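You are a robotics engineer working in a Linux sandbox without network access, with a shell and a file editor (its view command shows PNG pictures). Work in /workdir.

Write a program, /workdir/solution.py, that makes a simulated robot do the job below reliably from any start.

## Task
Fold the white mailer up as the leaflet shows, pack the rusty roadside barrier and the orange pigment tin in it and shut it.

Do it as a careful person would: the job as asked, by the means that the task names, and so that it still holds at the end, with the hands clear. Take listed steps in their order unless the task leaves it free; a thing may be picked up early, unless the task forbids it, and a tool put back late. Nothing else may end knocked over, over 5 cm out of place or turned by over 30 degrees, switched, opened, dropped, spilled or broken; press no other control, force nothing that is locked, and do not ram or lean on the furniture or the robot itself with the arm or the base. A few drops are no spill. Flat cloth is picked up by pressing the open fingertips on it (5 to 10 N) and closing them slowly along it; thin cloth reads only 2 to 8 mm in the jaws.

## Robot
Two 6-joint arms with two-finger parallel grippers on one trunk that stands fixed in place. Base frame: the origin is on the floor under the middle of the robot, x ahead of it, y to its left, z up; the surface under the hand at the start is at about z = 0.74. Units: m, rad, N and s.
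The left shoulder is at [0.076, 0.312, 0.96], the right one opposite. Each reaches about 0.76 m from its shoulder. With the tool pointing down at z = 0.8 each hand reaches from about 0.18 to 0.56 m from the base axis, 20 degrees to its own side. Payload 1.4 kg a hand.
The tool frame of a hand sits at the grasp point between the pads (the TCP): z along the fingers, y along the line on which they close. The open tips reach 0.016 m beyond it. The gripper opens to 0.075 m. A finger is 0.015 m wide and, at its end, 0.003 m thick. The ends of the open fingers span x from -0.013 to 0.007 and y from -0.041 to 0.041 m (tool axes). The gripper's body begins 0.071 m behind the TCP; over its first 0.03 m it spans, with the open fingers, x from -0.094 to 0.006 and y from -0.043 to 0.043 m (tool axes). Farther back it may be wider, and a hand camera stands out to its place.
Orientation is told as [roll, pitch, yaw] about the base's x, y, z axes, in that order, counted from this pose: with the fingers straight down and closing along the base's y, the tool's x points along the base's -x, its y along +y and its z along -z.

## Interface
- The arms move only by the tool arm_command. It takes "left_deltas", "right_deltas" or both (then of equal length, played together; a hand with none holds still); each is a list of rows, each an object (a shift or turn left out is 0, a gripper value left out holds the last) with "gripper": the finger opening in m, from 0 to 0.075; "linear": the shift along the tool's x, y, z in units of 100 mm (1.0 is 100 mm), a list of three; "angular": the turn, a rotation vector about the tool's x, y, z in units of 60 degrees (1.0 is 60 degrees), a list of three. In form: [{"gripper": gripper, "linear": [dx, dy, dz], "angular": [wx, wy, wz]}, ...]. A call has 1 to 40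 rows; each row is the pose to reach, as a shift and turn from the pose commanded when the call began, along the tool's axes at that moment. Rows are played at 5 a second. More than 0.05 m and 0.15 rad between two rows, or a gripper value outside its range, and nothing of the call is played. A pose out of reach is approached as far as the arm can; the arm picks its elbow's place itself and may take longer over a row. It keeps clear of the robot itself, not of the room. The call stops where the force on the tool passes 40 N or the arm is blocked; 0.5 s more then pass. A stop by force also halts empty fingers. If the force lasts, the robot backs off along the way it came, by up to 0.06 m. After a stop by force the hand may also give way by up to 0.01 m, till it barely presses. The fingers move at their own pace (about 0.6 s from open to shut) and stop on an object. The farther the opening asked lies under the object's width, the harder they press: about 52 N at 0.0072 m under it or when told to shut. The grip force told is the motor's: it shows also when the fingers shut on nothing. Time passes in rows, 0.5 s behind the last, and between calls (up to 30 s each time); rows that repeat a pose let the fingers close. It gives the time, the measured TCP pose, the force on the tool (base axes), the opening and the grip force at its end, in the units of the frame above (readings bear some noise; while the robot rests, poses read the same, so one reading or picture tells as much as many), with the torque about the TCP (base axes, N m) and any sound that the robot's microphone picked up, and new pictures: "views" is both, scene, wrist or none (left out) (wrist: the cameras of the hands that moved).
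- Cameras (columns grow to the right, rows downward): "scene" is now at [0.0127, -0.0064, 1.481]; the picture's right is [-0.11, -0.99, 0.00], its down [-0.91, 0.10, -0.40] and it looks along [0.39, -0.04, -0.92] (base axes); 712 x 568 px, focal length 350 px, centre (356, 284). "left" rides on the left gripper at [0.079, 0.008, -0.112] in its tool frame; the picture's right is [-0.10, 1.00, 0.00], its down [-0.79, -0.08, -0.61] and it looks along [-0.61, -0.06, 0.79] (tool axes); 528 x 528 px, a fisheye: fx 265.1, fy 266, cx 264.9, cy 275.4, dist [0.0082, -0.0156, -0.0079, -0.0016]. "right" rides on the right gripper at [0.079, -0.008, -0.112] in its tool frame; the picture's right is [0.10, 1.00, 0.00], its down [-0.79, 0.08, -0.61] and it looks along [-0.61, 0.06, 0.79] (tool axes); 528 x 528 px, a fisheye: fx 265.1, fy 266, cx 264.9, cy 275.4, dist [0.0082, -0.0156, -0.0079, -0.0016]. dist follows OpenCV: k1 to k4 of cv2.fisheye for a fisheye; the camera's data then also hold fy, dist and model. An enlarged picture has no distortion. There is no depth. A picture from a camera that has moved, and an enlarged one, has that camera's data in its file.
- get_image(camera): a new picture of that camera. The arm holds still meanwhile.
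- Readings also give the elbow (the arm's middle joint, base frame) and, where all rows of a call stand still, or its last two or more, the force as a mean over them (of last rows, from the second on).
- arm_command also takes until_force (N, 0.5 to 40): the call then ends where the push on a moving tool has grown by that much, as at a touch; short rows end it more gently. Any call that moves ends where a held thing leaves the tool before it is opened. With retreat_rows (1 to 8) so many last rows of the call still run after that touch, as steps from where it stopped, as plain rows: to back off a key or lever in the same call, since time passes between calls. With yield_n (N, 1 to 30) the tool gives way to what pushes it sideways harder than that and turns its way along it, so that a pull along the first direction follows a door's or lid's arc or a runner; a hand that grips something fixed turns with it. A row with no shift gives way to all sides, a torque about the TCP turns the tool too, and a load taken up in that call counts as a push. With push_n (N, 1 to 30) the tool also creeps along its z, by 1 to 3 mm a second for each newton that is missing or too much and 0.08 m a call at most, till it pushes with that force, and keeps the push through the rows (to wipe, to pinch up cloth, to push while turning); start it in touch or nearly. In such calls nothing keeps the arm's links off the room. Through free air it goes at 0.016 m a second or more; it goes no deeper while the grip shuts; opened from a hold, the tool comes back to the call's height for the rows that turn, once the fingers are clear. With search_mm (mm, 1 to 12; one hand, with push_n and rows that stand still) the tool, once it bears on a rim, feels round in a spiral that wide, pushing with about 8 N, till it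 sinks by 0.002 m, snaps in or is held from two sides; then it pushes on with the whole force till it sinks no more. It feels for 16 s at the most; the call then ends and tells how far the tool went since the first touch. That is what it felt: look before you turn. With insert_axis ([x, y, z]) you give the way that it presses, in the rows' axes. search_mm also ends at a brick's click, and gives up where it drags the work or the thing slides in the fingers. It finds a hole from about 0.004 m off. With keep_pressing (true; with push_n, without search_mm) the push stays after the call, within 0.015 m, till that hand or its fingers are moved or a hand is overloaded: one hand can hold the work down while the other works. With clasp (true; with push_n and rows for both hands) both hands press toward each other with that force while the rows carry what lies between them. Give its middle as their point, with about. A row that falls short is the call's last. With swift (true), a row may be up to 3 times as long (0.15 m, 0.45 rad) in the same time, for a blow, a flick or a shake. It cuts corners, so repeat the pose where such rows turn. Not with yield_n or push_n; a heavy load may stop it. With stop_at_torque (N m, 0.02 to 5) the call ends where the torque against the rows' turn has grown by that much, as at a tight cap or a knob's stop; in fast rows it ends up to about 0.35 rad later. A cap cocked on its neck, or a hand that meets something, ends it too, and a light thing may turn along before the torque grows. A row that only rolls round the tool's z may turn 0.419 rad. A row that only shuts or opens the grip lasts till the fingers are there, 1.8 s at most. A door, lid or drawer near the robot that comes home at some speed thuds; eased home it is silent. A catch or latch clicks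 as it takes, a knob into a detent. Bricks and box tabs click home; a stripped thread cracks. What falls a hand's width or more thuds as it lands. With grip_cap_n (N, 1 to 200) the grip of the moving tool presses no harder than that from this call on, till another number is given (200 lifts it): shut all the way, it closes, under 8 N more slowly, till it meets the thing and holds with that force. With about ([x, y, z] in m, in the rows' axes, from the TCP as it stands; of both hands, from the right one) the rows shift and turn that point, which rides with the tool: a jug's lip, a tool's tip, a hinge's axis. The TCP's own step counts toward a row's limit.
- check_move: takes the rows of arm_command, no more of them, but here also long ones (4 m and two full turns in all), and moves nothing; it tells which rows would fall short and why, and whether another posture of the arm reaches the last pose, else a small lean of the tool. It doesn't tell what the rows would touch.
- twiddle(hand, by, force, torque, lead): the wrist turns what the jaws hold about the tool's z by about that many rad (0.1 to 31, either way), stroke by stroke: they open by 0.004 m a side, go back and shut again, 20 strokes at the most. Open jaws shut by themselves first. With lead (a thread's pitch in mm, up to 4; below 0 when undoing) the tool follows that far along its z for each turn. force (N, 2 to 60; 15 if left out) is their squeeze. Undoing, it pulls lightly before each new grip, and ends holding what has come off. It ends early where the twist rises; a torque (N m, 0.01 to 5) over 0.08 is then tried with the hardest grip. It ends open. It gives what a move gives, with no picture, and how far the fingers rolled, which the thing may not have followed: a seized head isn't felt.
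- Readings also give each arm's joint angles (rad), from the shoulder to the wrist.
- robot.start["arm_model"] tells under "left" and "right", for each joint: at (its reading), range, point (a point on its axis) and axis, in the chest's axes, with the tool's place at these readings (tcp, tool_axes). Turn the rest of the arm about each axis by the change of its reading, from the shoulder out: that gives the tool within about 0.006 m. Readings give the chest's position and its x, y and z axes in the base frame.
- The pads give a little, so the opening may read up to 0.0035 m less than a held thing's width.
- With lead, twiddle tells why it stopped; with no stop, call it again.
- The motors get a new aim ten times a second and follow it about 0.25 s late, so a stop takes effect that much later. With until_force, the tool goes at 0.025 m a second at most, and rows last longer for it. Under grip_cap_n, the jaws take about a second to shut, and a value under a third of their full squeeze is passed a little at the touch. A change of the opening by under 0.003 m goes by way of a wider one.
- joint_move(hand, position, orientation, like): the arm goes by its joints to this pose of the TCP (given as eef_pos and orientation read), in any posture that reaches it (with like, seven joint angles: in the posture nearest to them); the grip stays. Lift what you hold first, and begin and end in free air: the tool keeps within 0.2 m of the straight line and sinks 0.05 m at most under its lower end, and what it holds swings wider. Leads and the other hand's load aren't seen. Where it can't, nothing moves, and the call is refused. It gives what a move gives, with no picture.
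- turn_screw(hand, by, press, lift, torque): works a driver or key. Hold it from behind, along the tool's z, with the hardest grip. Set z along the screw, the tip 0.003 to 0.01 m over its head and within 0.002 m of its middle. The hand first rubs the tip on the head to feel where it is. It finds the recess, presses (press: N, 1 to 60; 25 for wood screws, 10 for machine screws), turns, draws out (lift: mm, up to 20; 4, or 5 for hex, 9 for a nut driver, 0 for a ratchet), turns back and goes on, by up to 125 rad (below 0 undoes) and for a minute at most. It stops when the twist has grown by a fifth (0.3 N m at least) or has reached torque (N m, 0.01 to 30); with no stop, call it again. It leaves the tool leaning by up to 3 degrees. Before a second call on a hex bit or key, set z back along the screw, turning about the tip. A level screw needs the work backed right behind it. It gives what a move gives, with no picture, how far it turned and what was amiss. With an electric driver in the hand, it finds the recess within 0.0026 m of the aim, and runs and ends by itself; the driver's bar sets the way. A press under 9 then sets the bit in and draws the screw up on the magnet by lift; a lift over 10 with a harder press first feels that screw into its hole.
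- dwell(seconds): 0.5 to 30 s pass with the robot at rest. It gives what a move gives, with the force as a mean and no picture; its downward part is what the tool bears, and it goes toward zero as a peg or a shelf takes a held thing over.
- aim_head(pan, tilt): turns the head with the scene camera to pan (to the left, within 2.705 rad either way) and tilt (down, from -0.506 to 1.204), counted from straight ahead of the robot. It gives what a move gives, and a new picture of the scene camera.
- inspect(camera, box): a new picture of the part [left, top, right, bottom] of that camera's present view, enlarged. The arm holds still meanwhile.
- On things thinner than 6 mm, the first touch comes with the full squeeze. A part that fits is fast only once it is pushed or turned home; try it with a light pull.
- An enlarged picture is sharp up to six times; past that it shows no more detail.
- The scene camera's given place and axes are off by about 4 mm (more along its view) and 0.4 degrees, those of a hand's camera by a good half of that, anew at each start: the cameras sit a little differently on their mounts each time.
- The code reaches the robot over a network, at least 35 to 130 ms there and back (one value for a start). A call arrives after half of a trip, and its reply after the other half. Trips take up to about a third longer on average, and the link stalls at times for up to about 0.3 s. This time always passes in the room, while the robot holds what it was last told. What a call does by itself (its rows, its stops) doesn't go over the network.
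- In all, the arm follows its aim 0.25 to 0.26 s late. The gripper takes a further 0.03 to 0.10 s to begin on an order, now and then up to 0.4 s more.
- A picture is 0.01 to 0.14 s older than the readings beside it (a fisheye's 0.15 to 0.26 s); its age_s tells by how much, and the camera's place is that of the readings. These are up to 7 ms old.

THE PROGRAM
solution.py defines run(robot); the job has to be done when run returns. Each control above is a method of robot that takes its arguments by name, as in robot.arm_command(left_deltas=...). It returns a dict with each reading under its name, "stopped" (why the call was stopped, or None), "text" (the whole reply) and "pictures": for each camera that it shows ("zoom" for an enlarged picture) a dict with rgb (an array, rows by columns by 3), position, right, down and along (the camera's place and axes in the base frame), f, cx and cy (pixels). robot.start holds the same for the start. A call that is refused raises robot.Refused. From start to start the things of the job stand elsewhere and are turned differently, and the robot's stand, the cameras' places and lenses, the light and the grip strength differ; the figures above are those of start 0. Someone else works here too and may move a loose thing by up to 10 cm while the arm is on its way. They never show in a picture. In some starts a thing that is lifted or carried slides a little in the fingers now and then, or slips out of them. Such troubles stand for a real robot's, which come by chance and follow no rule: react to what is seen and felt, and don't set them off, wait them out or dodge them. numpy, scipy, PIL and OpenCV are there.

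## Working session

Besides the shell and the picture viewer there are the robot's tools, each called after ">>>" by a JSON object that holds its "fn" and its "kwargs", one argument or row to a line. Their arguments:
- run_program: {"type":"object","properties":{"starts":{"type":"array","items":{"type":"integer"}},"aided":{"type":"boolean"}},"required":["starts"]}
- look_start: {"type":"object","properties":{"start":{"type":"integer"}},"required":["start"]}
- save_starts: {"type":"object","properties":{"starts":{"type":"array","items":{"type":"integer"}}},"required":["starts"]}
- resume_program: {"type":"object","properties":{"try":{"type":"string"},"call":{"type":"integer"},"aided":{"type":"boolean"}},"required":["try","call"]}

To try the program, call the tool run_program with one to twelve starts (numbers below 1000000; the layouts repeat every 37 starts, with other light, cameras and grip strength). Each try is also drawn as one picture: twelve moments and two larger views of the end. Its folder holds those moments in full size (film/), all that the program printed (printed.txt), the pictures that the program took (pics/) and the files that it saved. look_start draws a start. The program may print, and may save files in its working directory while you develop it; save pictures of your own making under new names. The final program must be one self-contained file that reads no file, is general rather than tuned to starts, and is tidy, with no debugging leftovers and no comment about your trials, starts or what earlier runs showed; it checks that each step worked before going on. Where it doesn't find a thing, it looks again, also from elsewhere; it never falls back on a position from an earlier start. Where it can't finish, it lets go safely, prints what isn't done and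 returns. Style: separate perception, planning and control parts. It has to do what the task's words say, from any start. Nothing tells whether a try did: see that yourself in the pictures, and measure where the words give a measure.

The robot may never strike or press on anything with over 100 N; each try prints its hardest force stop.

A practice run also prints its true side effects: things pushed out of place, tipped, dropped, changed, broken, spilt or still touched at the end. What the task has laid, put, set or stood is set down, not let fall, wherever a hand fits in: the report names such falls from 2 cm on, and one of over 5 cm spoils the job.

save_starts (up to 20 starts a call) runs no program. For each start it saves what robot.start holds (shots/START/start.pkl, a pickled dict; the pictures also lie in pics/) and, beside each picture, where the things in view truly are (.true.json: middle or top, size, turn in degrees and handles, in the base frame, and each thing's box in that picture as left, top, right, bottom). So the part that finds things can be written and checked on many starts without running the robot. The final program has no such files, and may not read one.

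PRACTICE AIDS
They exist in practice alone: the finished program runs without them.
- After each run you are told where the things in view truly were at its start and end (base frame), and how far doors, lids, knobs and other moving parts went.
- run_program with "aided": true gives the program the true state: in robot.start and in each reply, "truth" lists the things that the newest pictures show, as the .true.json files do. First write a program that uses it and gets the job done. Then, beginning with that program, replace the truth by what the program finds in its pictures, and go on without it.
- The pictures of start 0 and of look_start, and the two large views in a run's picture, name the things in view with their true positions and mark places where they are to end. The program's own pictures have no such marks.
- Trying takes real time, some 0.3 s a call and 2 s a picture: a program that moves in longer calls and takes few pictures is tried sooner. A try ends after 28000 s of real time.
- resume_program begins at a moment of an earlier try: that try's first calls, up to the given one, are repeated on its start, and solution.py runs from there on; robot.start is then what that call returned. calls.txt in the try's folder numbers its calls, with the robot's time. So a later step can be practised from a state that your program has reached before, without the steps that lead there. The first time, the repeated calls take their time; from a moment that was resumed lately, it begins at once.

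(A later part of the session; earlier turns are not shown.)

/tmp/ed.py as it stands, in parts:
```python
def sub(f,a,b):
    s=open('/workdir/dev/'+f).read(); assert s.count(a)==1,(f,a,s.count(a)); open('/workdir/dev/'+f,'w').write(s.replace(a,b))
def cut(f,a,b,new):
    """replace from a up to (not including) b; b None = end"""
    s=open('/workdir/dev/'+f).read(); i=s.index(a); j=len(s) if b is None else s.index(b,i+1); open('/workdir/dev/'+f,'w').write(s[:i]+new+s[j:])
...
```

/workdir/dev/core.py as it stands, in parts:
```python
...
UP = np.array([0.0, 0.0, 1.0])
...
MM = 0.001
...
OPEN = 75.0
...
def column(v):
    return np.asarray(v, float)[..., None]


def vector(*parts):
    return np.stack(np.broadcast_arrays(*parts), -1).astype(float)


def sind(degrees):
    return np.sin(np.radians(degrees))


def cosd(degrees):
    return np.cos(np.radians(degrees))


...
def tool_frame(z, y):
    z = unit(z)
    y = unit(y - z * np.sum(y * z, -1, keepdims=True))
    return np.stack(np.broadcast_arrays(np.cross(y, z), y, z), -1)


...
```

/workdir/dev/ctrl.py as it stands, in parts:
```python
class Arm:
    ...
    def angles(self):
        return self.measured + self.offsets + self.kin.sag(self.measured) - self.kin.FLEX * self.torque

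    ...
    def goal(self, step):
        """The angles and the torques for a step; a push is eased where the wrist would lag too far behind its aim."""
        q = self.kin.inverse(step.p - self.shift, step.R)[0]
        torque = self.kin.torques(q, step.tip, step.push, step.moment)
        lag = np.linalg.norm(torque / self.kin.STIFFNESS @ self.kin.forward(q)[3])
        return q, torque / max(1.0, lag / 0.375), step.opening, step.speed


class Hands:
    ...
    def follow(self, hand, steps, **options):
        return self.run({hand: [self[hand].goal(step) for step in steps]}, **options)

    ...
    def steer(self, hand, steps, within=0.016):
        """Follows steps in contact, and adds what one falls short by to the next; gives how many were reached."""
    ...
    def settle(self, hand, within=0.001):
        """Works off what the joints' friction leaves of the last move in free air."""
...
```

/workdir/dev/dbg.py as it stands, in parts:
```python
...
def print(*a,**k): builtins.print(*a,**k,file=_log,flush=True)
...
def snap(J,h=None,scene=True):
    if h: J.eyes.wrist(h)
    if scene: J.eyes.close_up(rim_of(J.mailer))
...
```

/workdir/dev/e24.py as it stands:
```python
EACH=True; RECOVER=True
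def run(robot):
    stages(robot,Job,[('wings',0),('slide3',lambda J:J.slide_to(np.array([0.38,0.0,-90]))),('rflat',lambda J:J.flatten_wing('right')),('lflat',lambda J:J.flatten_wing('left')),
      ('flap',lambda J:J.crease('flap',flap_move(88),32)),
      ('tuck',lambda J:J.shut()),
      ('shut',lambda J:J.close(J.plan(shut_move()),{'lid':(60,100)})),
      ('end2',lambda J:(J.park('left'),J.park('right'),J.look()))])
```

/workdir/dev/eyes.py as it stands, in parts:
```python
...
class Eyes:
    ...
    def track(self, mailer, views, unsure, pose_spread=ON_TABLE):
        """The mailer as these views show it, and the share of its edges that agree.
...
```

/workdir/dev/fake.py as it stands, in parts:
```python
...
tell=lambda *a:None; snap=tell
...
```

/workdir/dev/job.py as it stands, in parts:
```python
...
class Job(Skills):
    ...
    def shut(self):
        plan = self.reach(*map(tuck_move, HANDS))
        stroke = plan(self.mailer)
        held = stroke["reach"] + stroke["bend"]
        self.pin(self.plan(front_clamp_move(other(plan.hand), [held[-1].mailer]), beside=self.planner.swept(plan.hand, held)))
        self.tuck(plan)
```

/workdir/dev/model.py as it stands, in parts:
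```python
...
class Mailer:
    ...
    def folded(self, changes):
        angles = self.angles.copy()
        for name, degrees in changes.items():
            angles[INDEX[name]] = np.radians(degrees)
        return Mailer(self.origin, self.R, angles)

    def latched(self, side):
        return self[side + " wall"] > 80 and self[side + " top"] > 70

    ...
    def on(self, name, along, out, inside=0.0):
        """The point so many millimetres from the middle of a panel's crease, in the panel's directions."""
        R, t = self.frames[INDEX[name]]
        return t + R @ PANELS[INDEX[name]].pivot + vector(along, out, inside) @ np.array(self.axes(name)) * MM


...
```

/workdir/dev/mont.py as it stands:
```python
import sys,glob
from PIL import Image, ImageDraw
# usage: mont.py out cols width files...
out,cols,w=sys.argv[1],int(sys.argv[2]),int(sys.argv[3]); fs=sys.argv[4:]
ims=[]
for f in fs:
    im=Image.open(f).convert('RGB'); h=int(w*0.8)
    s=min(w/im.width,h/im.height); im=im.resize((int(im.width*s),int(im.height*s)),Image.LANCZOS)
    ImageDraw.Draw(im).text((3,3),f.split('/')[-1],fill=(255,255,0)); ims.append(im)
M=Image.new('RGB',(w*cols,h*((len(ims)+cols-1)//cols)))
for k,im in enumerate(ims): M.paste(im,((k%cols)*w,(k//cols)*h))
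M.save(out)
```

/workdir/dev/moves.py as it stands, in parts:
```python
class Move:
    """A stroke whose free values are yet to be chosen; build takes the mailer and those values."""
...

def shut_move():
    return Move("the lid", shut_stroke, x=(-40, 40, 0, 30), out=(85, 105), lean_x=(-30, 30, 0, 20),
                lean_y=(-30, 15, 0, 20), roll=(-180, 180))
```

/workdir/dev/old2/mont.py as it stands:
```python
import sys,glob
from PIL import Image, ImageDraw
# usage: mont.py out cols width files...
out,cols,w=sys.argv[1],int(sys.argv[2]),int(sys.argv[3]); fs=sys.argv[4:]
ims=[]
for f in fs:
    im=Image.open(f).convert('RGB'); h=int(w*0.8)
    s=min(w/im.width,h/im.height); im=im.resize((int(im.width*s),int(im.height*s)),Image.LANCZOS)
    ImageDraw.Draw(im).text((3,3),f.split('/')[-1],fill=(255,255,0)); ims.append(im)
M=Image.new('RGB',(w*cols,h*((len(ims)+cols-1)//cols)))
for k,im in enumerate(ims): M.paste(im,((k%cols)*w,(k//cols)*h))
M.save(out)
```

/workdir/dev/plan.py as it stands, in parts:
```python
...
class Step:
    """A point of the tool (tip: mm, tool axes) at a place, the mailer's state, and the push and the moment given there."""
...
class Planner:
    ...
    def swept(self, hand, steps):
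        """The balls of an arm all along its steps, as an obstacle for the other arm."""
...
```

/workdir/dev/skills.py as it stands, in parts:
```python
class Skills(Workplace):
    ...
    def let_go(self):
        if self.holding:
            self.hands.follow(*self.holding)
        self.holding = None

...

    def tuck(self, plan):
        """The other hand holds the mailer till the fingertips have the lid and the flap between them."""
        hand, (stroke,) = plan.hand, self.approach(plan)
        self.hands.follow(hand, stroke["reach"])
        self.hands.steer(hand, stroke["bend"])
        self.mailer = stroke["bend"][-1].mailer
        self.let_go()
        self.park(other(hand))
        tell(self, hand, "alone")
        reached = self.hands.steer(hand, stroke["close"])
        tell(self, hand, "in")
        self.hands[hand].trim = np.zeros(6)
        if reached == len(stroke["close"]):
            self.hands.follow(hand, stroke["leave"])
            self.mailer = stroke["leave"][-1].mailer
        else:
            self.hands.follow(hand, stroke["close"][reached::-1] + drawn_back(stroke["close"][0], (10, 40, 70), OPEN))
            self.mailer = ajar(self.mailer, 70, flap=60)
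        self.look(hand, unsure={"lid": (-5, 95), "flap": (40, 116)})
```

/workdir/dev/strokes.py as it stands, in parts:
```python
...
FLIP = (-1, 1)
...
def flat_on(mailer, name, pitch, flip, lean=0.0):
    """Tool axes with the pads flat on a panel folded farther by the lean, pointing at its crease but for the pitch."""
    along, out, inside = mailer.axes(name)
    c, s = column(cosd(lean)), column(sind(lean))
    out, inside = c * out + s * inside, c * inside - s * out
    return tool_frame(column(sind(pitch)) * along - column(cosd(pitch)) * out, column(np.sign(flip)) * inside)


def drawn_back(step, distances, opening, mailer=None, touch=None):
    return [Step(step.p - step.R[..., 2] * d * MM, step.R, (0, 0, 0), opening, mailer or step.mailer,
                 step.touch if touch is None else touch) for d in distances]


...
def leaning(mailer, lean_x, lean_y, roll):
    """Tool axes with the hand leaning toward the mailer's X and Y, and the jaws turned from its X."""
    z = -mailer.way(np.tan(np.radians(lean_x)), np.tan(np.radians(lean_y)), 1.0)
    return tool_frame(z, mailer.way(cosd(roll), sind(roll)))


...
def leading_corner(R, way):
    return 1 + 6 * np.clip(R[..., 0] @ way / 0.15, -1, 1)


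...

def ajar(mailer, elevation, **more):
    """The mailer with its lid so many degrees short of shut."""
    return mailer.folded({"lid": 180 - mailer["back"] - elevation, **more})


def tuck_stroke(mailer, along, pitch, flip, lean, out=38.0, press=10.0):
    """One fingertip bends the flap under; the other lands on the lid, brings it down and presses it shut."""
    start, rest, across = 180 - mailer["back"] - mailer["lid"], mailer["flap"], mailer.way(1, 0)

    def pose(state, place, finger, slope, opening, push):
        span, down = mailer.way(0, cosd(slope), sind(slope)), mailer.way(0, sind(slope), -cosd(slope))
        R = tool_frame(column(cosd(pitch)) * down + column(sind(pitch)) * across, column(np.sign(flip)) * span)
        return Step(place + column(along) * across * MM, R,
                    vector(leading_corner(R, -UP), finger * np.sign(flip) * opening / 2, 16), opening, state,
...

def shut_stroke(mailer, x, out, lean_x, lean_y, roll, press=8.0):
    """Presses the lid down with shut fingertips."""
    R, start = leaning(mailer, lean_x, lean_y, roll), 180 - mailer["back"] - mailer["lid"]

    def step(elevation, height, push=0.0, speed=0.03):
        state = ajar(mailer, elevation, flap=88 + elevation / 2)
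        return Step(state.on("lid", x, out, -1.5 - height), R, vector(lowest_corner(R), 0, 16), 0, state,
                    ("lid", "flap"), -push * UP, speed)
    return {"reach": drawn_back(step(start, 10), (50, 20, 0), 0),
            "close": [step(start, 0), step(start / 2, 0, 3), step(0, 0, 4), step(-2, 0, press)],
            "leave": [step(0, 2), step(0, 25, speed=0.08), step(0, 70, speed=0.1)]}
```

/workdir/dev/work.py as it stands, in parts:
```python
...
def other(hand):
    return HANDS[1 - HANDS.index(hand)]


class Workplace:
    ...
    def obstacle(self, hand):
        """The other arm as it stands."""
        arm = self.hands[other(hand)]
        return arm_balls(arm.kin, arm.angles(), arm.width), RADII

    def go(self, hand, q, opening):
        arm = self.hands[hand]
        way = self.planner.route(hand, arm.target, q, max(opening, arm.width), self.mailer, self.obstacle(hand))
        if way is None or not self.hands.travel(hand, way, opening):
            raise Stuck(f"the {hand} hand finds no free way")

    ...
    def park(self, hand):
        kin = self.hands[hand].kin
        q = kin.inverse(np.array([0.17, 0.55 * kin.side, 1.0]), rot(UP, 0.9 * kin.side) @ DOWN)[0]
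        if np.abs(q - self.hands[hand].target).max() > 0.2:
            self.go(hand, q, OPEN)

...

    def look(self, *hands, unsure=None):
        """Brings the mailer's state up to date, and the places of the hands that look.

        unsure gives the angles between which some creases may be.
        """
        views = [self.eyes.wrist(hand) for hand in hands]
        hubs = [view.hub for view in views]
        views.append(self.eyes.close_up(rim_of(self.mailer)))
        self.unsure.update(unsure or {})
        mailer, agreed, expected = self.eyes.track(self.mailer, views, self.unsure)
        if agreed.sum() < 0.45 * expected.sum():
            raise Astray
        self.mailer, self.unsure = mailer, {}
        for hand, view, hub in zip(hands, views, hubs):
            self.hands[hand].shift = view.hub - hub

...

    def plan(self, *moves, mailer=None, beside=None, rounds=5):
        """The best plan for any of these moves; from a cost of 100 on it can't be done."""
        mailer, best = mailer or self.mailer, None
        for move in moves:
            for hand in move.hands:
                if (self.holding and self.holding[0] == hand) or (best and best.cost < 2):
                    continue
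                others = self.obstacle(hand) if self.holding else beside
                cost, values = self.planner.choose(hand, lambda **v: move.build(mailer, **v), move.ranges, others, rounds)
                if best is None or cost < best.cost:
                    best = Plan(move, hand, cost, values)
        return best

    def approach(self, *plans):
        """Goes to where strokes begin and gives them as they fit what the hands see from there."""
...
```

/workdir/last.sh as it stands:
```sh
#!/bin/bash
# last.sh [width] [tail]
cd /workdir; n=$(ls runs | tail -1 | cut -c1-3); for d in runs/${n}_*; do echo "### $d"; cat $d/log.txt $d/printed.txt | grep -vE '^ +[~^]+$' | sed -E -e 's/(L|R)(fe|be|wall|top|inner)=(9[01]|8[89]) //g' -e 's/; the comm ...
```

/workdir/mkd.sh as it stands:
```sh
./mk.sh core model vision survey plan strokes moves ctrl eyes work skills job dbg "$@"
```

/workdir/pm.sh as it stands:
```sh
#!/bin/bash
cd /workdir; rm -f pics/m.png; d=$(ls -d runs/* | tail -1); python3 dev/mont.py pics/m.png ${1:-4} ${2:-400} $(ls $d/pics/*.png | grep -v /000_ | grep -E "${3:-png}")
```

```bash
cd /workdir
cat > /tmp/p.py <<'EOF'
from ed import *
cut('strokes.py','def tuck_stroke','def shut_stroke','''def tuck_stroke(mailer, along, pitch, flip, lean, out=38.0, opening=43):
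    """One fingertip bends the flap under; the other lands on the lid and brings it down till the flap is in."""
    start, rest, across = mailer.ajar, mailer["flap"], mailer.way(1, 0)

    def pose(state, place, finger, slope, width, push):
        span, down = mailer.way(0, cosd(slope), sind(slope)), mailer.way(0, sind(slope), -cosd(slope))
        R = tool_frame(column(cosd(pitch)) * down + column(sind(pitch)) * across, column(np.sign(flip)) * span)
        return Step(place + column(along) * across * MM, R,
                    vector(leading_corner(R, -UP), finger * np.sign(flip) * width / 2, 16), width, state,
                    ("flap", "lid"), mailer.way(0, *push), 0.04)

    def on_flap(elevation, flap, slope, push, lift=0.0):
        state = mailer.lid_at(elevation, flap)
        return pose(state, state.on("flap", 0, out, -1.5 - lift), -1, slope, opening, push)

    def astride(elevation, flap=113):
        depth = out * sind(flap) + 1.5 - 1.5 * cosd(flap)
        return on_flap(elevation, flap, np.degrees(np.arcsin(depth / opening)) - elevation, (0.8, -3.0))

    def on_lid(elevation, slope, force, lift=0.0):
        state = mailer.lid_at(elevation, 100)
        return pose(state, state.on("lid", 0, 62, -1.5 - lift), 1, slope, 66, (-force / 4, -force))
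    first, high = on_flap(start, rest, lean, (0, 0), 7), max(start - 26, 56)
    return {"reach": drawn_back(first, (45, 20, 0), opening),
            "bend": [on_flap(start - 1, rest + 4, lean, (-0.4, -0.5)),
                     on_flap(start - 12, (rest + 80) / 2, lean * 0.7, (-1.2, -2.5)),
                     on_flap((start + 2 * high) / 3, 86, lean * 0.3, (-0.8, -4)), astride(high, 104), astride(high - 3, 111)],
            "close": [astride(e) for e in np.linspace(high - 3, 23, 6)[1:]],
            "leave": [on_lid(19, 18, 3), on_lid(12, 4, 4), *(on_lid(12, 4, 0, lift) for lift in (6, 30, 70))]}


def backstop_stroke(states, along, pitch, flip):
    """Puts the back of an open finger behind the back wall, while the mailer goes through these states."""
    upright = states[0].folded({"back": 90})
    R, tip = flat_on(upright, "back", pitch, flip), vector(1, np.sign(flip) * OPEN / 2, 16)

    def step(state, behind, height=0.0):
        return Step(upright.on("back", along, 44 + height, -behind), R, tip, OPEN, state, ("back", "lid"), speed=0.04)
    return {"hover": drawn_back(step(states[0], 28), (45, 20, 0), OPEN, touch=()), "land": [step(states[0], 13)],
            "stay": [step(state, 13) for state in states[1:]],
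            "leave": drawn_back(step(states[-1], 25), (0, 30, 60), OPEN, touch=())}


''')
sub('strokes.py','''R, start = leaning(mailer, lean_x, lean_y, roll), 180 - mailer["back"] - mailer["lid"]''','''R, start = leaning(mailer, lean_x, lean_y, roll), mailer.ajar''')
sub('strokes.py','state = ajar(mailer, elevation, flap=88 + elevation / 2)','state = mailer.lid_at(elevation, 88 + elevation / 2)')
cut('strokes.py','def ajar','def tuck_stroke','')
sub('model.py','''    def latched(self, side):''','''    @property
    def ajar(self):
        """How many degrees the lid is short of shut."""
        return 180 - self["back"] - self["lid"]

    def lid_at(self, ajar, flap):
        return self.folded({"lid": 180 - self["back"] - ajar, "flap": flap})

    def latched(self, side):''')
sub('moves.py','''def shut_move''','''def backstop_move(hand, states=()):
    way = 1 if hand == "right" else -1

    def build(mailer, along, lean, flip):
        return backstop_stroke(states or [mailer], way * along, -way * lean, flip)
    return Move("the back wall", build, [hand], along=(-25, 30, -10, 20), lean=(15, 65, 35, 30), flip=FLIP)


def shut_move''')
cut('skills.py','    def tuck',None,'''    def tuck(self, plan):
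        """The other hand holds the mailer by its front while the flap is bent, then backs it while the lid comes down."""
        hand, (stroke,) = plan.hand, self.approach(plan)
        backstop = self.plan(backstop_move(other(hand), [step.mailer for step in stroke["bend"][-1:] + stroke["close"]]),
                             holder=other(hand), beside=self.planner.swept(hand, stroke["bend"][-1:] + stroke["close"] + stroke["leave"]))
        print("  backstop", backstop.cost, backstop.values)
        self.hands.follow(hand, stroke["reach"])
        self.hands.steer(hand, stroke["bend"])
        self.mailer = stroke["bend"][-1].mailer
        self.let_go()
        if backstop.cost < 100:
            backing = backstop(self.mailer)
            self.go(backstop.hand, self.hands[backstop.hand].goal(backing["hover"][0])[0], OPEN)
            self.hands.follow(backstop.hand, backing["hover"] + backing["land"])
            self.hands.settle(backstop.hand)
            self.holding = backstop.hand, backing["leave"]
            tell(self, backstop.hand, "backing")
            snap(self, backstop.hand)
        else:
            self.park(other(hand))
        reached = self.hands.steer(hand, stroke["close"])
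        tell(self, hand, "in")
        self.hands[hand].trim = np.zeros(6)
        if reached == len(stroke["close"]):
            self.hands.follow(hand, stroke["leave"])
        else:
            self.hands.follow(hand, stroke["close"][reached::-1] + drawn_back(stroke["close"][0], (10, 40, 70), OPEN))
        self.let_go()
        self.look_at_lid(hand)

    def look_at_lid(self, hand):
        """Sees whether the lid is down with its flap inside, or has come up again."""
        self.look(hand, guesses=[(self.mailer.lid_at(8, 90), {"lid": (65, 98)}),
                                 (self.mailer.lid_at(45, 58), {"lid": (5, 75), "flap": (40, 85)})])
''')
sub('work.py','''    def look(self, *hands, unsure=None):''','''    def look(self, *hands, unsure=None, guesses=None):''')
sub('work.py','''unsure gives the angles between which some creases may be.''','''unsure gives the angles between which some creases may be; guesses are other states, each with such angles.''')
sub('work.py','''        mailer, agreed, expected = self.eyes.track(self.mailer, views, self.unsure)
        if agreed.sum() < 0.45 * expected.sum():
            raise Astray
''','''        tried = []
        for guess, spans in guesses or [(self.mailer, self.unsure)]:
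            seen = [copy(view) for view in views]
            mailer, agreed, expected = self.eyes.track(guess, seen, spans)
            tried.append((agreed.sum() - 0.45 * expected.sum(), mailer, seen, guess, spans))
        score, mailer, views, self.mailer, self.unsure = max(tried, key=lambda attempt: attempt[0])
        if score < 0:
            raise Astray
''')
sub('work.py','''beside=None, rounds=5):''','''beside=None, rounds=5, holder=None):''')
sub('work.py','''if (self.holding and self.holding[0] == hand) or (best''','''if (self.holding and self.holding[0] == hand != holder) or (best''')
sub('work.py','''others = self.obstacle(hand) if self.holding else beside''','''others = beside or (self.obstacle(hand) if self.holding else None)''')
EOF
PYTHONPATH=dev python3 /tmp/p.py; head -12 dev/core.py; grep -n "def nudge" -A12 dev/vision.py; cat /tmp/t.py; cat dev/fake.py
```

```text
import copy

import numpy as np
import cv2
from scipy.optimize import least_squares
from scipy.spatial.transform import Rotation

DOWN = np.diag([-1.0, 1.0, -1.0])
UP = np.array([0.0, 0.0, 1.0])
HANDS = ("left", "right")
MM = 0.001
TABLE = 0.74
52:    def nudge(self, step):
53-        turn = cv2.Rodrigues(step[3:])[0]
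54-        self.position = self.hub + step[:3] + turn @ (self.position - self.hub)
55-        self.hub = self.hub + step[:3]
56-        self.R = turn @ self.R
57-
58-
59-def edge_samples():
60-    """Points along all cut edges and folds: their panel, place, direction, way out of the card, and if it is cut."""
61-    rows = []
62-    for i, p in enumerate(PANELS):
63-        for cut in p.cuts:
64-            for a, b in zip(cut[:-1], cut[1:]):
import os; os.environ['PARTS']='core model vision survey plan strokes moves why'
exec(open('/workdir/dev/lib.py').read())
room=Room(); room.near=0.3; pl=Planner(room)
box=Mailer([0,0,0],np.eye(3)).folded({**{n:90 for n in INDEX if n.split()[-1] in('ear','wall','top','inner')},'front':86,'back':87})
def show(tag,mv,m,v=False):
    for h in mv.hands:
        c,val=pl.choose(h,lambda **k:mv.build(m,**k),mv.ranges)
        print(f'  {tag} {h[0]} {c:.1f}',' '.join(f'{k}={x:.0f}' for k,x in val.items()),end=' |')
        if v and c>8: print('\n'+why(pl,h,mv.build(m,**val)))
    return val
"""dry run: fake.py checkpoint  (perfect arms, looks change nothing)"""
import sys,os,time; os.chdir('/tmp'); cp=sys.argv[1]
src=open('/workdir/solution.py').read().replace("open('/workdir/resume.txt').read().strip()",repr(cp)).replace("_log=open('log.txt','w')","_log=sys.stdout").replace("import builtins, pickle","import sys, builtins, pickle")
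exec(src); exec(open('/workdir/dev/why.py').read())
def play(s,rows,**o):
    SPY.n+=1
    for h,poses in rows.items():
        a=s[h]; *a.aim,a.opening=poses[-1]; a.adrift=False; a.width=max(a.opening,3) if a.opening!=40 else 68
        a.measured=a.target-a.offsets-a.kin.sag(a.target)+a.kin.FLEX*a.torque; a.pose=a.kin.forward(a.measured)[:2]; SPY.t+=0.2*len(poses)+0.6
    s.clicks+=1; return True
Hands.play=play
def instrument(cls):
    cls.look=lambda s,*a,**k:None; cls.find_again=lambda s:setattr(s,"mailer",s.mailer.folded(s.mailer.locked())); globals()["peek"]=lambda J:0; cp0=globals()["checkpoint"]; globals()["checkpoint"]=lambda J,n:(cp0(J,n),print(est_line(J.mailer)))
    ch=Planner.choose
    def choose2(s,hand,build,ranges,*a,**k):
        t=time.time(); c,v=ch(s,hand,build,ranges,*a,**k)
        if not getattr(s,'quiet',0):
            print(f"  plan {hand[0].upper()} {c:.1f}",' '.join(f'{k}={x:.0f}' for k,x in v.items()),f'{time.time()-t:.1f}s')
            if c>float(os.environ.get('WHY',1e9)): print(why(s,hand,build(**v),*a[:1]))
        return c,v
    Planner.choose=choose2
tell=lambda *a:None; snap=tell
class R: start={'time':1}; Refused=Exception; dwell=lambda **k:{}
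run(R)
```

```bash
cd /workdir && sed -i 's/seen = \[copy(view) for/seen = [copy.copy(view) for/' dev/work.py && sed -i "s/J.close(J.plan(shut_move()),{'lid':(60,100)})/J.close(J.plan(shut_move()),{'lid':(65,100)})/" dev/e24.py && ./mkd.sh e24 && WHY=6 python3 dev/fake.py $(cat resume.txt) 2>&1 | cut -c1-220 | tail -40
```

```text
>> tuck
  plan L 0.4 along=-1 tilt=24 lean=15 flip=1 2.2s
  plan R 5.8 along=44 out=39 lean=52 flip=-0 1.6s
  plan R 0.7 along=-7 lean=54 flip=1 1.4s
  backstop 0.6715757944729951 {'along': np.float64(-7.074884438952472), 'lean': np.float64(54.43854780561898), 'flip': np.float64(0.633088935329285)}
== tuck call 572 t=55 real=6
front=86 back=87 lid=25 flap=111 Lfe=90 Lbe=90 Lwall=89 Ltop=90 Linner=90 Lwing=91 Rfe=90 Rbe=90 Rwall=90 Rtop=90 Rinner=90 Rwing=91 @385,3,-89
>> shut
  plan L 0.1 x=3 out=89 lean_x=-4 lean_y=-5 roll=-119 0.6s
== shut call 580 t=81 real=7
front=86 back=87 lid=93 flap=88 Lfe=90 Lbe=90 Lwall=89 Ltop=90 Linner=90 Lwing=91 Rfe=90 Rbe=90 Rwall=90 Rtop=90 Rinner=90 Rwing=91 @385,3,-89
>> end2
== end2 call 581 t=87 real=7
front=86 back=87 lid=93 flap=88 Lfe=90 Lbe=90 Lwall=89 Ltop=90 Linner=90 Lwing=91 Rfe=90 Rbe=90 Rwall=90 Rtop=90 Rinner=90 Rwing=91 @385,3,-89
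```

>>> {"fn": "resume_program", "kwargs": {
  "try": "052_start2",
  "call": 552,
  "aided": true
}}

```text
start 2: the program ran to its end; ended at 1262 s after 27 calls; force stops 0; side effects: order box flap is still touched; order box back is still touched; picture: runs/058_start2/film.png
truly, at the start (base frame, m): white mailer middle [0.426, 0.18, 0.741], turned -42.0 degrees; rusty roadside barrier middle [0.4, -0.359, 0.752], turned 166.0 degrees; white mailer inside top [0.429, 0.183, 0.743], turned -42.0 degrees; orange pigment tin middle [0.401, -0.219, 0.749], turned 87.0 degrees; white mailer right front ear middle [0.454, 0.03, 0.741], turned to -0.0 degrees (shut 90.0, open 0.0); white mailer left inner wall middle [0.277, 0.317, 0.741], turned to 0.0 degrees (shut 90.0, open 0.0); white mailer left wall top middle [0.303, 0.293, 0.741], turned to 0.0 degrees (shut 90.0, open 0.0); white mailer left back ear middle [0.398, 0.331, 0.741], turned to 0.0 degrees (shut 90.0, open 0.0); white mailer left outer wall middle [0.329, 0.269, 0.741], turned to 0.0 degrees (shut 90.0, open 0.0); mailer leaflet middle [0.687, -0.216, 0.873], turned -95.0 degrees; white mailer front wall middle [0.363, 0.111, 0.741], turned to 0.0 degrees (shut 90.0, open 0.0); white mailer left lid wing middle [0.47, 0.394, 0.741], turned to 0.0 degrees (shut 90.0, open 0.0); white mailer right inner wall middle [0.576, 0.044, 0.741], turned to 0.0 degrees (shut 90.0, open 0.0); white mailer right wall top middle [0.549, 0.068, 0.741], turned to 0.0 degrees (shut 90.0, open 0.0); white mailer right outer wall middle [0.523, 0.092, 0.741], turned to 0.0 degrees (shut 90.0, open 0.0); white mailer left front ear middle [0.273, 0.194, 0.741], turned to -0.0 degrees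 (shut 90.0, open 0.0)
truly, at the end (base frame, m): white mailer middle [0.389, 0.004, 0.741], turned -87.0 degrees; rusty roadside barrier middle [0.4, -0.359, 0.752], turned 166.0 degrees; white mailer inside top [0.393, 0.004, 0.743], turned -87.0 degrees; orange pigment tin middle [0.401, -0.219, 0.749], turned 87.0 degrees; white mailer tuck flap middle [0.324, 0.001, 0.802], turned to 73.8 degrees (shut 90.0, open 0.0); white mailer back wall middle [0.453, 0.007, 0.774], turned to 86.6 degrees (shut 90.0, open 0.0); white mailer front wall middle [0.328, 0.001, 0.774], turned to 91.2 degrees (shut 90.0, open 0.0); white mailer lid middle [0.396, 0.004, 0.817], turned to 82.8 degrees (shut 90.0, open 0.0); white mailer right lid wing middle [0.395, -0.082, 0.794], turned to 91.5 degrees (shut 90.0, open 0.0); white mailer left lid wing middle [0.386, 0.09, 0.794], turned to 91.9 degrees (shut 90.0, open 0.0); white mailer right wall top middle [0.394, -0.091, 0.807], turned to 76.8 degrees (shut 90.0, open 0.0); white mailer left wall top middle [0.385, 0.099, 0.807], turned to 86.3 degrees (shut 90.0, open 0.0); white mailer right front ear middle [0.36, -0.093, 0.772], turned to 89.6 degrees (shut 90.0, open 0.0); white mailer left front ear middle [0.351, 0.097, 0.772], turned to 89.6 degrees (shut 90.0, open 0.0); white mailer right inner wall middle [0.394, -0.087, 0.776], turned to 102.4 degrees (shut 90.0, open 0.0); white mailer right back ear middle [0.43, -0.089, 0.774], turned to 89.6 degrees (shut 90.0, open 0.0)
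truly, parts that move: white mailer right front ear turns from 90 (shut) to 0 (open) degrees: -0 at the start, -0 to 89.6 on the way, 89.6 at the end; white mailer left inner wall turns from 90 (shut) to 0 (open) degrees: 0 at the start, 0 to 92.3 on the way, 92.3 at the end; white mailer left wall top turns from 90 (shut) to 0 (open) degrees: 0 at the start, 0 to 87.1 on the way, 86.3 at the end; white mailer left back ear turns from 90 (shut) to 0 (open) degrees: 0 at the start, 0 to 89.5 on the way, 89.5 at the end; white mailer left outer wall turns from 90 (shut) to 0 (open) degrees: 0 at the start, 0 to 89.5 on the way, 89.5 at the end; white mailer front wall turns from 90 (shut) to 0 (open) degrees: 0 at the start, 0 to 91.2 on the way, 91.2 at the end; white mailer left lid wing turns from 90 (shut) to 0 (open) degrees: 0 at the start, 0 to 92 on the way, 91.9 at the end; white mailer right inner wall turns from 90 (shut) to 0 (open) degrees: 0 at the start, 0 to 102.4 on the way, 102.4 at the end
```

```bash
cd /workdir && ./last.sh 230 50
```

```text
### runs/058_start2
>> tuck
  plan(2) the front R 5.8 along=44 out=39 lean=52 flip=-0
  [556] look 259/392 front=86 back=87 lid=-4 flap=45 Lwing=92 Rwing=90 @384,3,-89 | true: lid=1 flap=42 Rtop=78 Rinner=102 383,5,-88
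  [557] pinned R tip[41, -65, 40] err[-2, -1, 0] w=2.4 F[0, 1, 10] | front=88 back=84 flap=42 Ltop=87 Linner=92 Lwing=92 Rtop=78 Rinner=102 Rwing=92 @382,5,-89
  plan(0) the flap L 0.4 along=-1 tilt=24 lean=15 flip=1
  [560] look 274/383 front=86 back=87 flap=42 Lwing=91 Rwing=91 @383,1,-89 | true: lid=1 Rtop=78 Rinner=102 381,5,-89
  backstop 0.4733319159997249 {'along': np.float64(-5.1612109684501215), 'lean': np.float64(53.244049614919746), 'flip': np.float64(0.25943294434804476)}
  [562] steer L tip[3, 76, 223] err[-2, 4, 0] w=42.4 F[2, 5, 3] | lid=3 @381,5,-89
  [563] steer L tip[3, 38, 206] err[-1, 0, -2] w=42.4 F[-3, -2, 0] | lid=16 flap=55 @381,5,-89
  [564] steer L tip[3, 18, 183] err[-2, -6, -1] w=42.4 F[1, 1, 6] | lid=26 flap=73 @381,5,-89
  [571] backing R tip[-9, 123, 56] err[-3, 11, 10] w=74.5 F[1, 8, 4] | back=86 lid=35 @390,3,-87
  [574] steer L tip[5, -14, 140] err[1, -13, -1] w=42.9 F[2, 1, 5] | lid=52 @389,4,-87
  [575] steer L tip[6, -22, 127] err[1, -10, -3] w=42.9 F[6, 2, 4] | lid=60 flap=76 @389,4,-87
  [576] steer L tip[6, -28, 113] err[1, -8, -5] w=42.9 F[4, -2, 3] | lid=68 flap=79 @389,4,-87
  [577] steer L tip[6, -33, 99] err[1, -6, -5] w=42.9 F[6, -1, 1] | lid=76 @389,4,-87
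  [578] steer L tip[7, -38, 86] err[2, -7, -3] w=42.9 F[-1, -8, 8] | front=91 lid=83 flap=74 @389,4,-87
  [578] in L tip[7, -38, 86] err[2, -7, -3] w=42.9 F[-1, -8, 8] |  @389,4,-87
 follow
    return self.run({hand: [self[hand].goal(step) for step in steps]}, **options)
  File "solution.py", line 1409, in run
    return self.play(rows, **options)
  File "solution.py", line 1378, in play
    self.reply = self.robot.arm_command(**options)
  File "solution.py", line 2103, in call
    r=f(**k); s.n+=1; s.upd(r); open('texts.txt','a').write(f'#{s.n} {name} '+str({a:(len(b) if isinstance(b,list) else b) for a,b in k.items()})+'\n'+str(r.get('text'))+'\n')
Refused: row 1 steps farther than a row can; nothing moved

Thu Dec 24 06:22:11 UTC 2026
```

```bash
cd /workdir && grep -A22 '^#565' runs/058_start2/texts.txt | cut -c1-200 | head -30; sed -n '/^class Kinematics/,$p' dev/core.py; ./pm.sh 3 520 '57[0-9]|56[5-9]'; ls runs/058_start2/pics
```

```text
#565 arm_command {'left_deltas': 3}
time: 1244.4
left_eef_pos: [0.4015, 0.0086, 0.9315]
left_orientation: [-0.096, -0.426, -1.478]
left_force: [-6.2, 5.7, 8.6]
left_wrist_torque: [0.01, 0.08, -0.07]
left_grip_width: 0.0429
left_finger_force: 1.0
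left_joint angles: [0.635, 0.616, 0.0, 1.206, 1.1, 1.192, -0.82]
left_elbow: [0.1993, 0.1981, 1.1761]
right_eef_pos: [0.3152, -0.0448, 0.7948]
right_orientation: [-0.099, -0.934, 1.695]
right_force: [2.7, 1.0, 6.3]
right_wrist_torque: [0.37, 0.0, 0.06]
right_grip_width: 0.0024
right_finger_force: 56.1
right_joint angles: [0.529, 0.382, 0.0, 2.45, -0.293, 0.801, -0.867]
right_elbow: [0.162, -0.2401, 1.205]
left joints allow a turn about the tool's z of: [1.222, -2.967]
chest position: [-0.0001, 0.0003, 0.9599]
chest axes: [[1.0, 0.0, 0.0002], [0.0, 1.0, -0.0001], [-0.0002, 0.0001, 1.0]]
head pan, tilt: [-0.002, 1.15]
stops so far: 7, the hardest at 42 N
class Kinematics:
    """One arm in closed form. Its angles are swing, shoulder, elbow, wrist pitch, wrist yaw and roll."""

    UPPER, FORE, FORE_BEND, WRIST = 0.264, np.hypot(0.245, 0.06), np.arctan2(0.06, 0.245), 0.074
    SHOULDER = np.array([0.02, 0.96])
    TCP = np.array([0.044, 0.0, 0.1663])
    LOW = np.radians([-145, -88, 2, -88, -88, -118])
    HIGH = np.radians([145, 118, 175, 88, 88, 118])
    STIFFNESS = np.array([80.0, 80.0, 80.0, 10.0, 10.0, 10.0])
    FLEX = np.array([0.0, 0.0, 0.0, 0.012, 0.012, 0.012])
    TRIM = np.array([0.015, 0.015, 0.015, 0.07, 0.05, 0.03])
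    FRICTION = np.radians([0.08, 0.42, 0.33, 0.18, 0.2, 0.22])

    def __init__(self, hand):
        self.side = 1 if hand == "left" else -1
        self.base = np.array([0.06, 0.3 * self.side, 0.0])

    def from_reading(self, angles):
        swing, shoulder, _, elbow, pitch, yaw, roll = angles
        return np.array([-self.side * swing, shoulder, elbow, pitch, self.side * (yaw - np.pi / 2), -self.side * roll])

    def forward(self, q):
        """The TCP, the tool's axes, and a point and the axis of each joint."""
        q = np.asarray(q, float)[..., None]
        swing, shoulder, elbow, pitch, yaw, roll = (q[..., i, :] for i in range(6))
        ahead = np.concatenate([np.cos(swing), np.sin(swing), 0 * swing], -1)
        across = np.cross(UP, ahead)

        def dipped(angle):
            return ahead * np.cos(angle) - UP * np.sin(angle)
        fore = shoulder + elbow - np.pi / 2
        link, back = dipped(fore + pitch), dipped(fore + pitch - np.pi / 2)
        points = [self.base + 0 * ahead, self.base + ahead * self.SHOULDER[0] + UP * self.SHOULDER[1]]
        points.append(points[-1] + self.UPPER * dipped(shoulder - np.pi / 2))
        points.append(points[-1] + self.FORE * dipped(fore - self.FORE_BEND))
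        points += [points[-1] + self.WRIST * link] * 2
        z = link * np.cos(yaw) + across * np.sin(yaw)
        x = -back * np.cos(roll) - np.cross(z, back) * np.sin(roll)
        R = np.stack([x, np.cross(z, x), z], -1)
        axes = [UP + 0 * ahead, across, across, across, back, z]
        return points[-1] + R @ self.TCP, R, np.stack(points, -2), np.stack(axes, -2)

    def inverse(self, p, R):
        """The angles for a pose, and how far (rad) they keep from the limits; below 0 it is out of reach."""
        wrist = p - R @ self.TCP - self.base
        swing = np.arctan2(wrist[..., 1], wrist[..., 0])
        ahead = np.stack([np.cos(swing), np.sin(swing), 0 * swing], -1)
        z = R[..., 2]
        yaw = np.arcsin(np.clip(np.sum(z * np.cross(UP, ahead), -1), -1, 1))
        dip = (np.arctan2(-z[..., 2], np.sum(z * ahead, -1)) + np.pi / 2) % (2 * np.pi) - np.pi / 2
        back = ahead * np.sin(dip)[..., None] + UP * np.cos(dip)[..., None]
        roll = np.arctan2(-np.sum(np.cross(z, back) * R[..., 0], -1), -np.sum(back * R[..., 0], -1))
        out = np.hypot(wrist[..., 0], wrist[..., 1]) - self.WRIST * np.cos(dip) - self.SHOULDER[0]
        rise = wrist[..., 2] + self.WRIST * np.sin(dip) - self.SHOULDER[1]
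        span = np.hypot(out, rise)
        bend = np.arccos(np.clip((span ** 2 - self.UPPER ** 2 - self.FORE ** 2) / (2 * self.UPPER * self.FORE), -1, 1))
        shoulder = np.arctan2(out, rise) - np.arctan2(self.FORE * np.sin(bend), self.UPPER + self.FORE * np.cos(bend))
        elbow = bend + self.FORE_BEND
        q = np.stack([swing, shoulder, elbow, dip - (shoulder + elbow - np.pi / 2), yaw, roll], -1)
        margin = np.minimum(q - self.LOW, self.HIGH - q).min(-1)
        return q, np.minimum(margin, (self.UPPER + self.FORE - 0.004 - span) * 6)

    def torques(self, q, point, force, moment=(0, 0, 0)):
        """What a force at a point of the tool (tool axes, from the TCP) and a moment do to each joint."""
        p, R, points, axes = self.forward(q)
        return np.cross(axes, (p + turned(R, point))[..., None, :] - points) @ force + axes @ moment

    def sag(self, q):
        return self.FLEX * self.torques(q, np.array([-0.044, 0.0, -0.096]), -8.8 * UP)
623_zoom.json
623_zoom.png
626_right.json
626_right.png
627_zoom.json
627_zoom.png
630_left.json
630_left.png
631_zoom.json
631_zoom.png
643_right.json
643_right.png
644_zoom.json
644_zoom.pngTraceback (most recent call last):
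  File "/workdir/dev/mont.py", line 10, in <module>
    M=Image.new('RGB',(w*cols,h*((len(ims)+cols-1)//cols)))
                              ^
NameError: name 'h' is not defined
```

```bash
cd /workdir && ./pm.sh 2 700 '64[34]'; grep -A4 -E '^#56[3-8]' runs/058_start2/texts.txt | grep -E '^#|left_eef|left_ori|left_force'; grep -A4 -E '^#56[3-8]' runs/056_start2/texts.txt | grep -E '^#|left_eef|left_ori|left_force'
```

```text
#563 arm_command {'left_deltas': 6}
left_eef_pos: [0.418, 0.0081, 0.9569]
left_orientation: [0.159, -0.4, -1.59]
left_force: [-2.4, 2.7, 0.3]
#564 arm_command {'left_deltas': 4}
left_eef_pos: [0.3993, 0.008, 0.9349]
left_orientation: [0.03, -0.396, -1.545]
left_force: [0.8, -0.7, 5.7]
#565 arm_command {'left_deltas': 3}
left_eef_pos: [0.4015, 0.0086, 0.9315]
left_orientation: [-0.096, -0.426, -1.478]
left_force: [-6.2, 5.7, 8.6]
#566 arm_command {'right_deltas': 16}
left_eef_pos: [0.4032, 0.0053, 0.9243]
left_orientation: [-0.105, -0.433, -1.477]
left_force: [-2.7, 1.1, 7.3]
#567 arm_command {'right_deltas': 11}
left_eef_pos: [0.4039, 0.0047, 0.9235]
left_orientation: [-0.103, -0.433, -1.477]
left_force: [-1.0, 0.3, 6.3]
#568 arm_command {'right_deltas': 9}
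left_eef_pos: [0.4026, 0.0048, 0.9227]
left_orientation: [-0.108, -0.429, -1.475]
left_force: [-2.3, 0.9, 5.5]
#563 arm_command {'left_deltas': 6}
left_eef_pos: [0.4201, 0.0053, 0.9578]
left_orientation: [0.157, -0.414, -1.597]
left_force: [-3.0, 3.8, -0.4]
#564 arm_command {'left_deltas': 3}
left_eef_pos: [0.4102, 0.0054, 0.9407]
left_orientation: [0.091, -0.41, -1.569]
left_force: [2.3, -1.1, 6.5]
#565 arm_command {'left_deltas': 3}
left_eef_pos: [0.4035, 0.0064, 0.9243]
left_orientation: [0.047, -0.417, -1.546]
left_force: [-1.4, 1.5, 6.8]
#566 arm_command {'right_deltas': 16}
left_eef_pos: [0.4032, 0.0062, 0.924]
left_orientation: [0.045, -0.417, -1.546]
left_force: [-0.6, 1.5, 6.8]
#567 arm_command {'right_deltas': 28}
left_eef_pos: [0.4029, 0.0061, 0.9234]
left_orientation: [0.045, -0.417, -1.546]
left_force: [-2.0, 0.3, 5.6]
#568 arm_command {'left_deltas': 3}
left_eef_pos: [0.3935, 0.0041, 0.9078]
left_orientation: [0.187, -0.426, -1.611]
left_force: [4.0, -2.7, 6.4]
```

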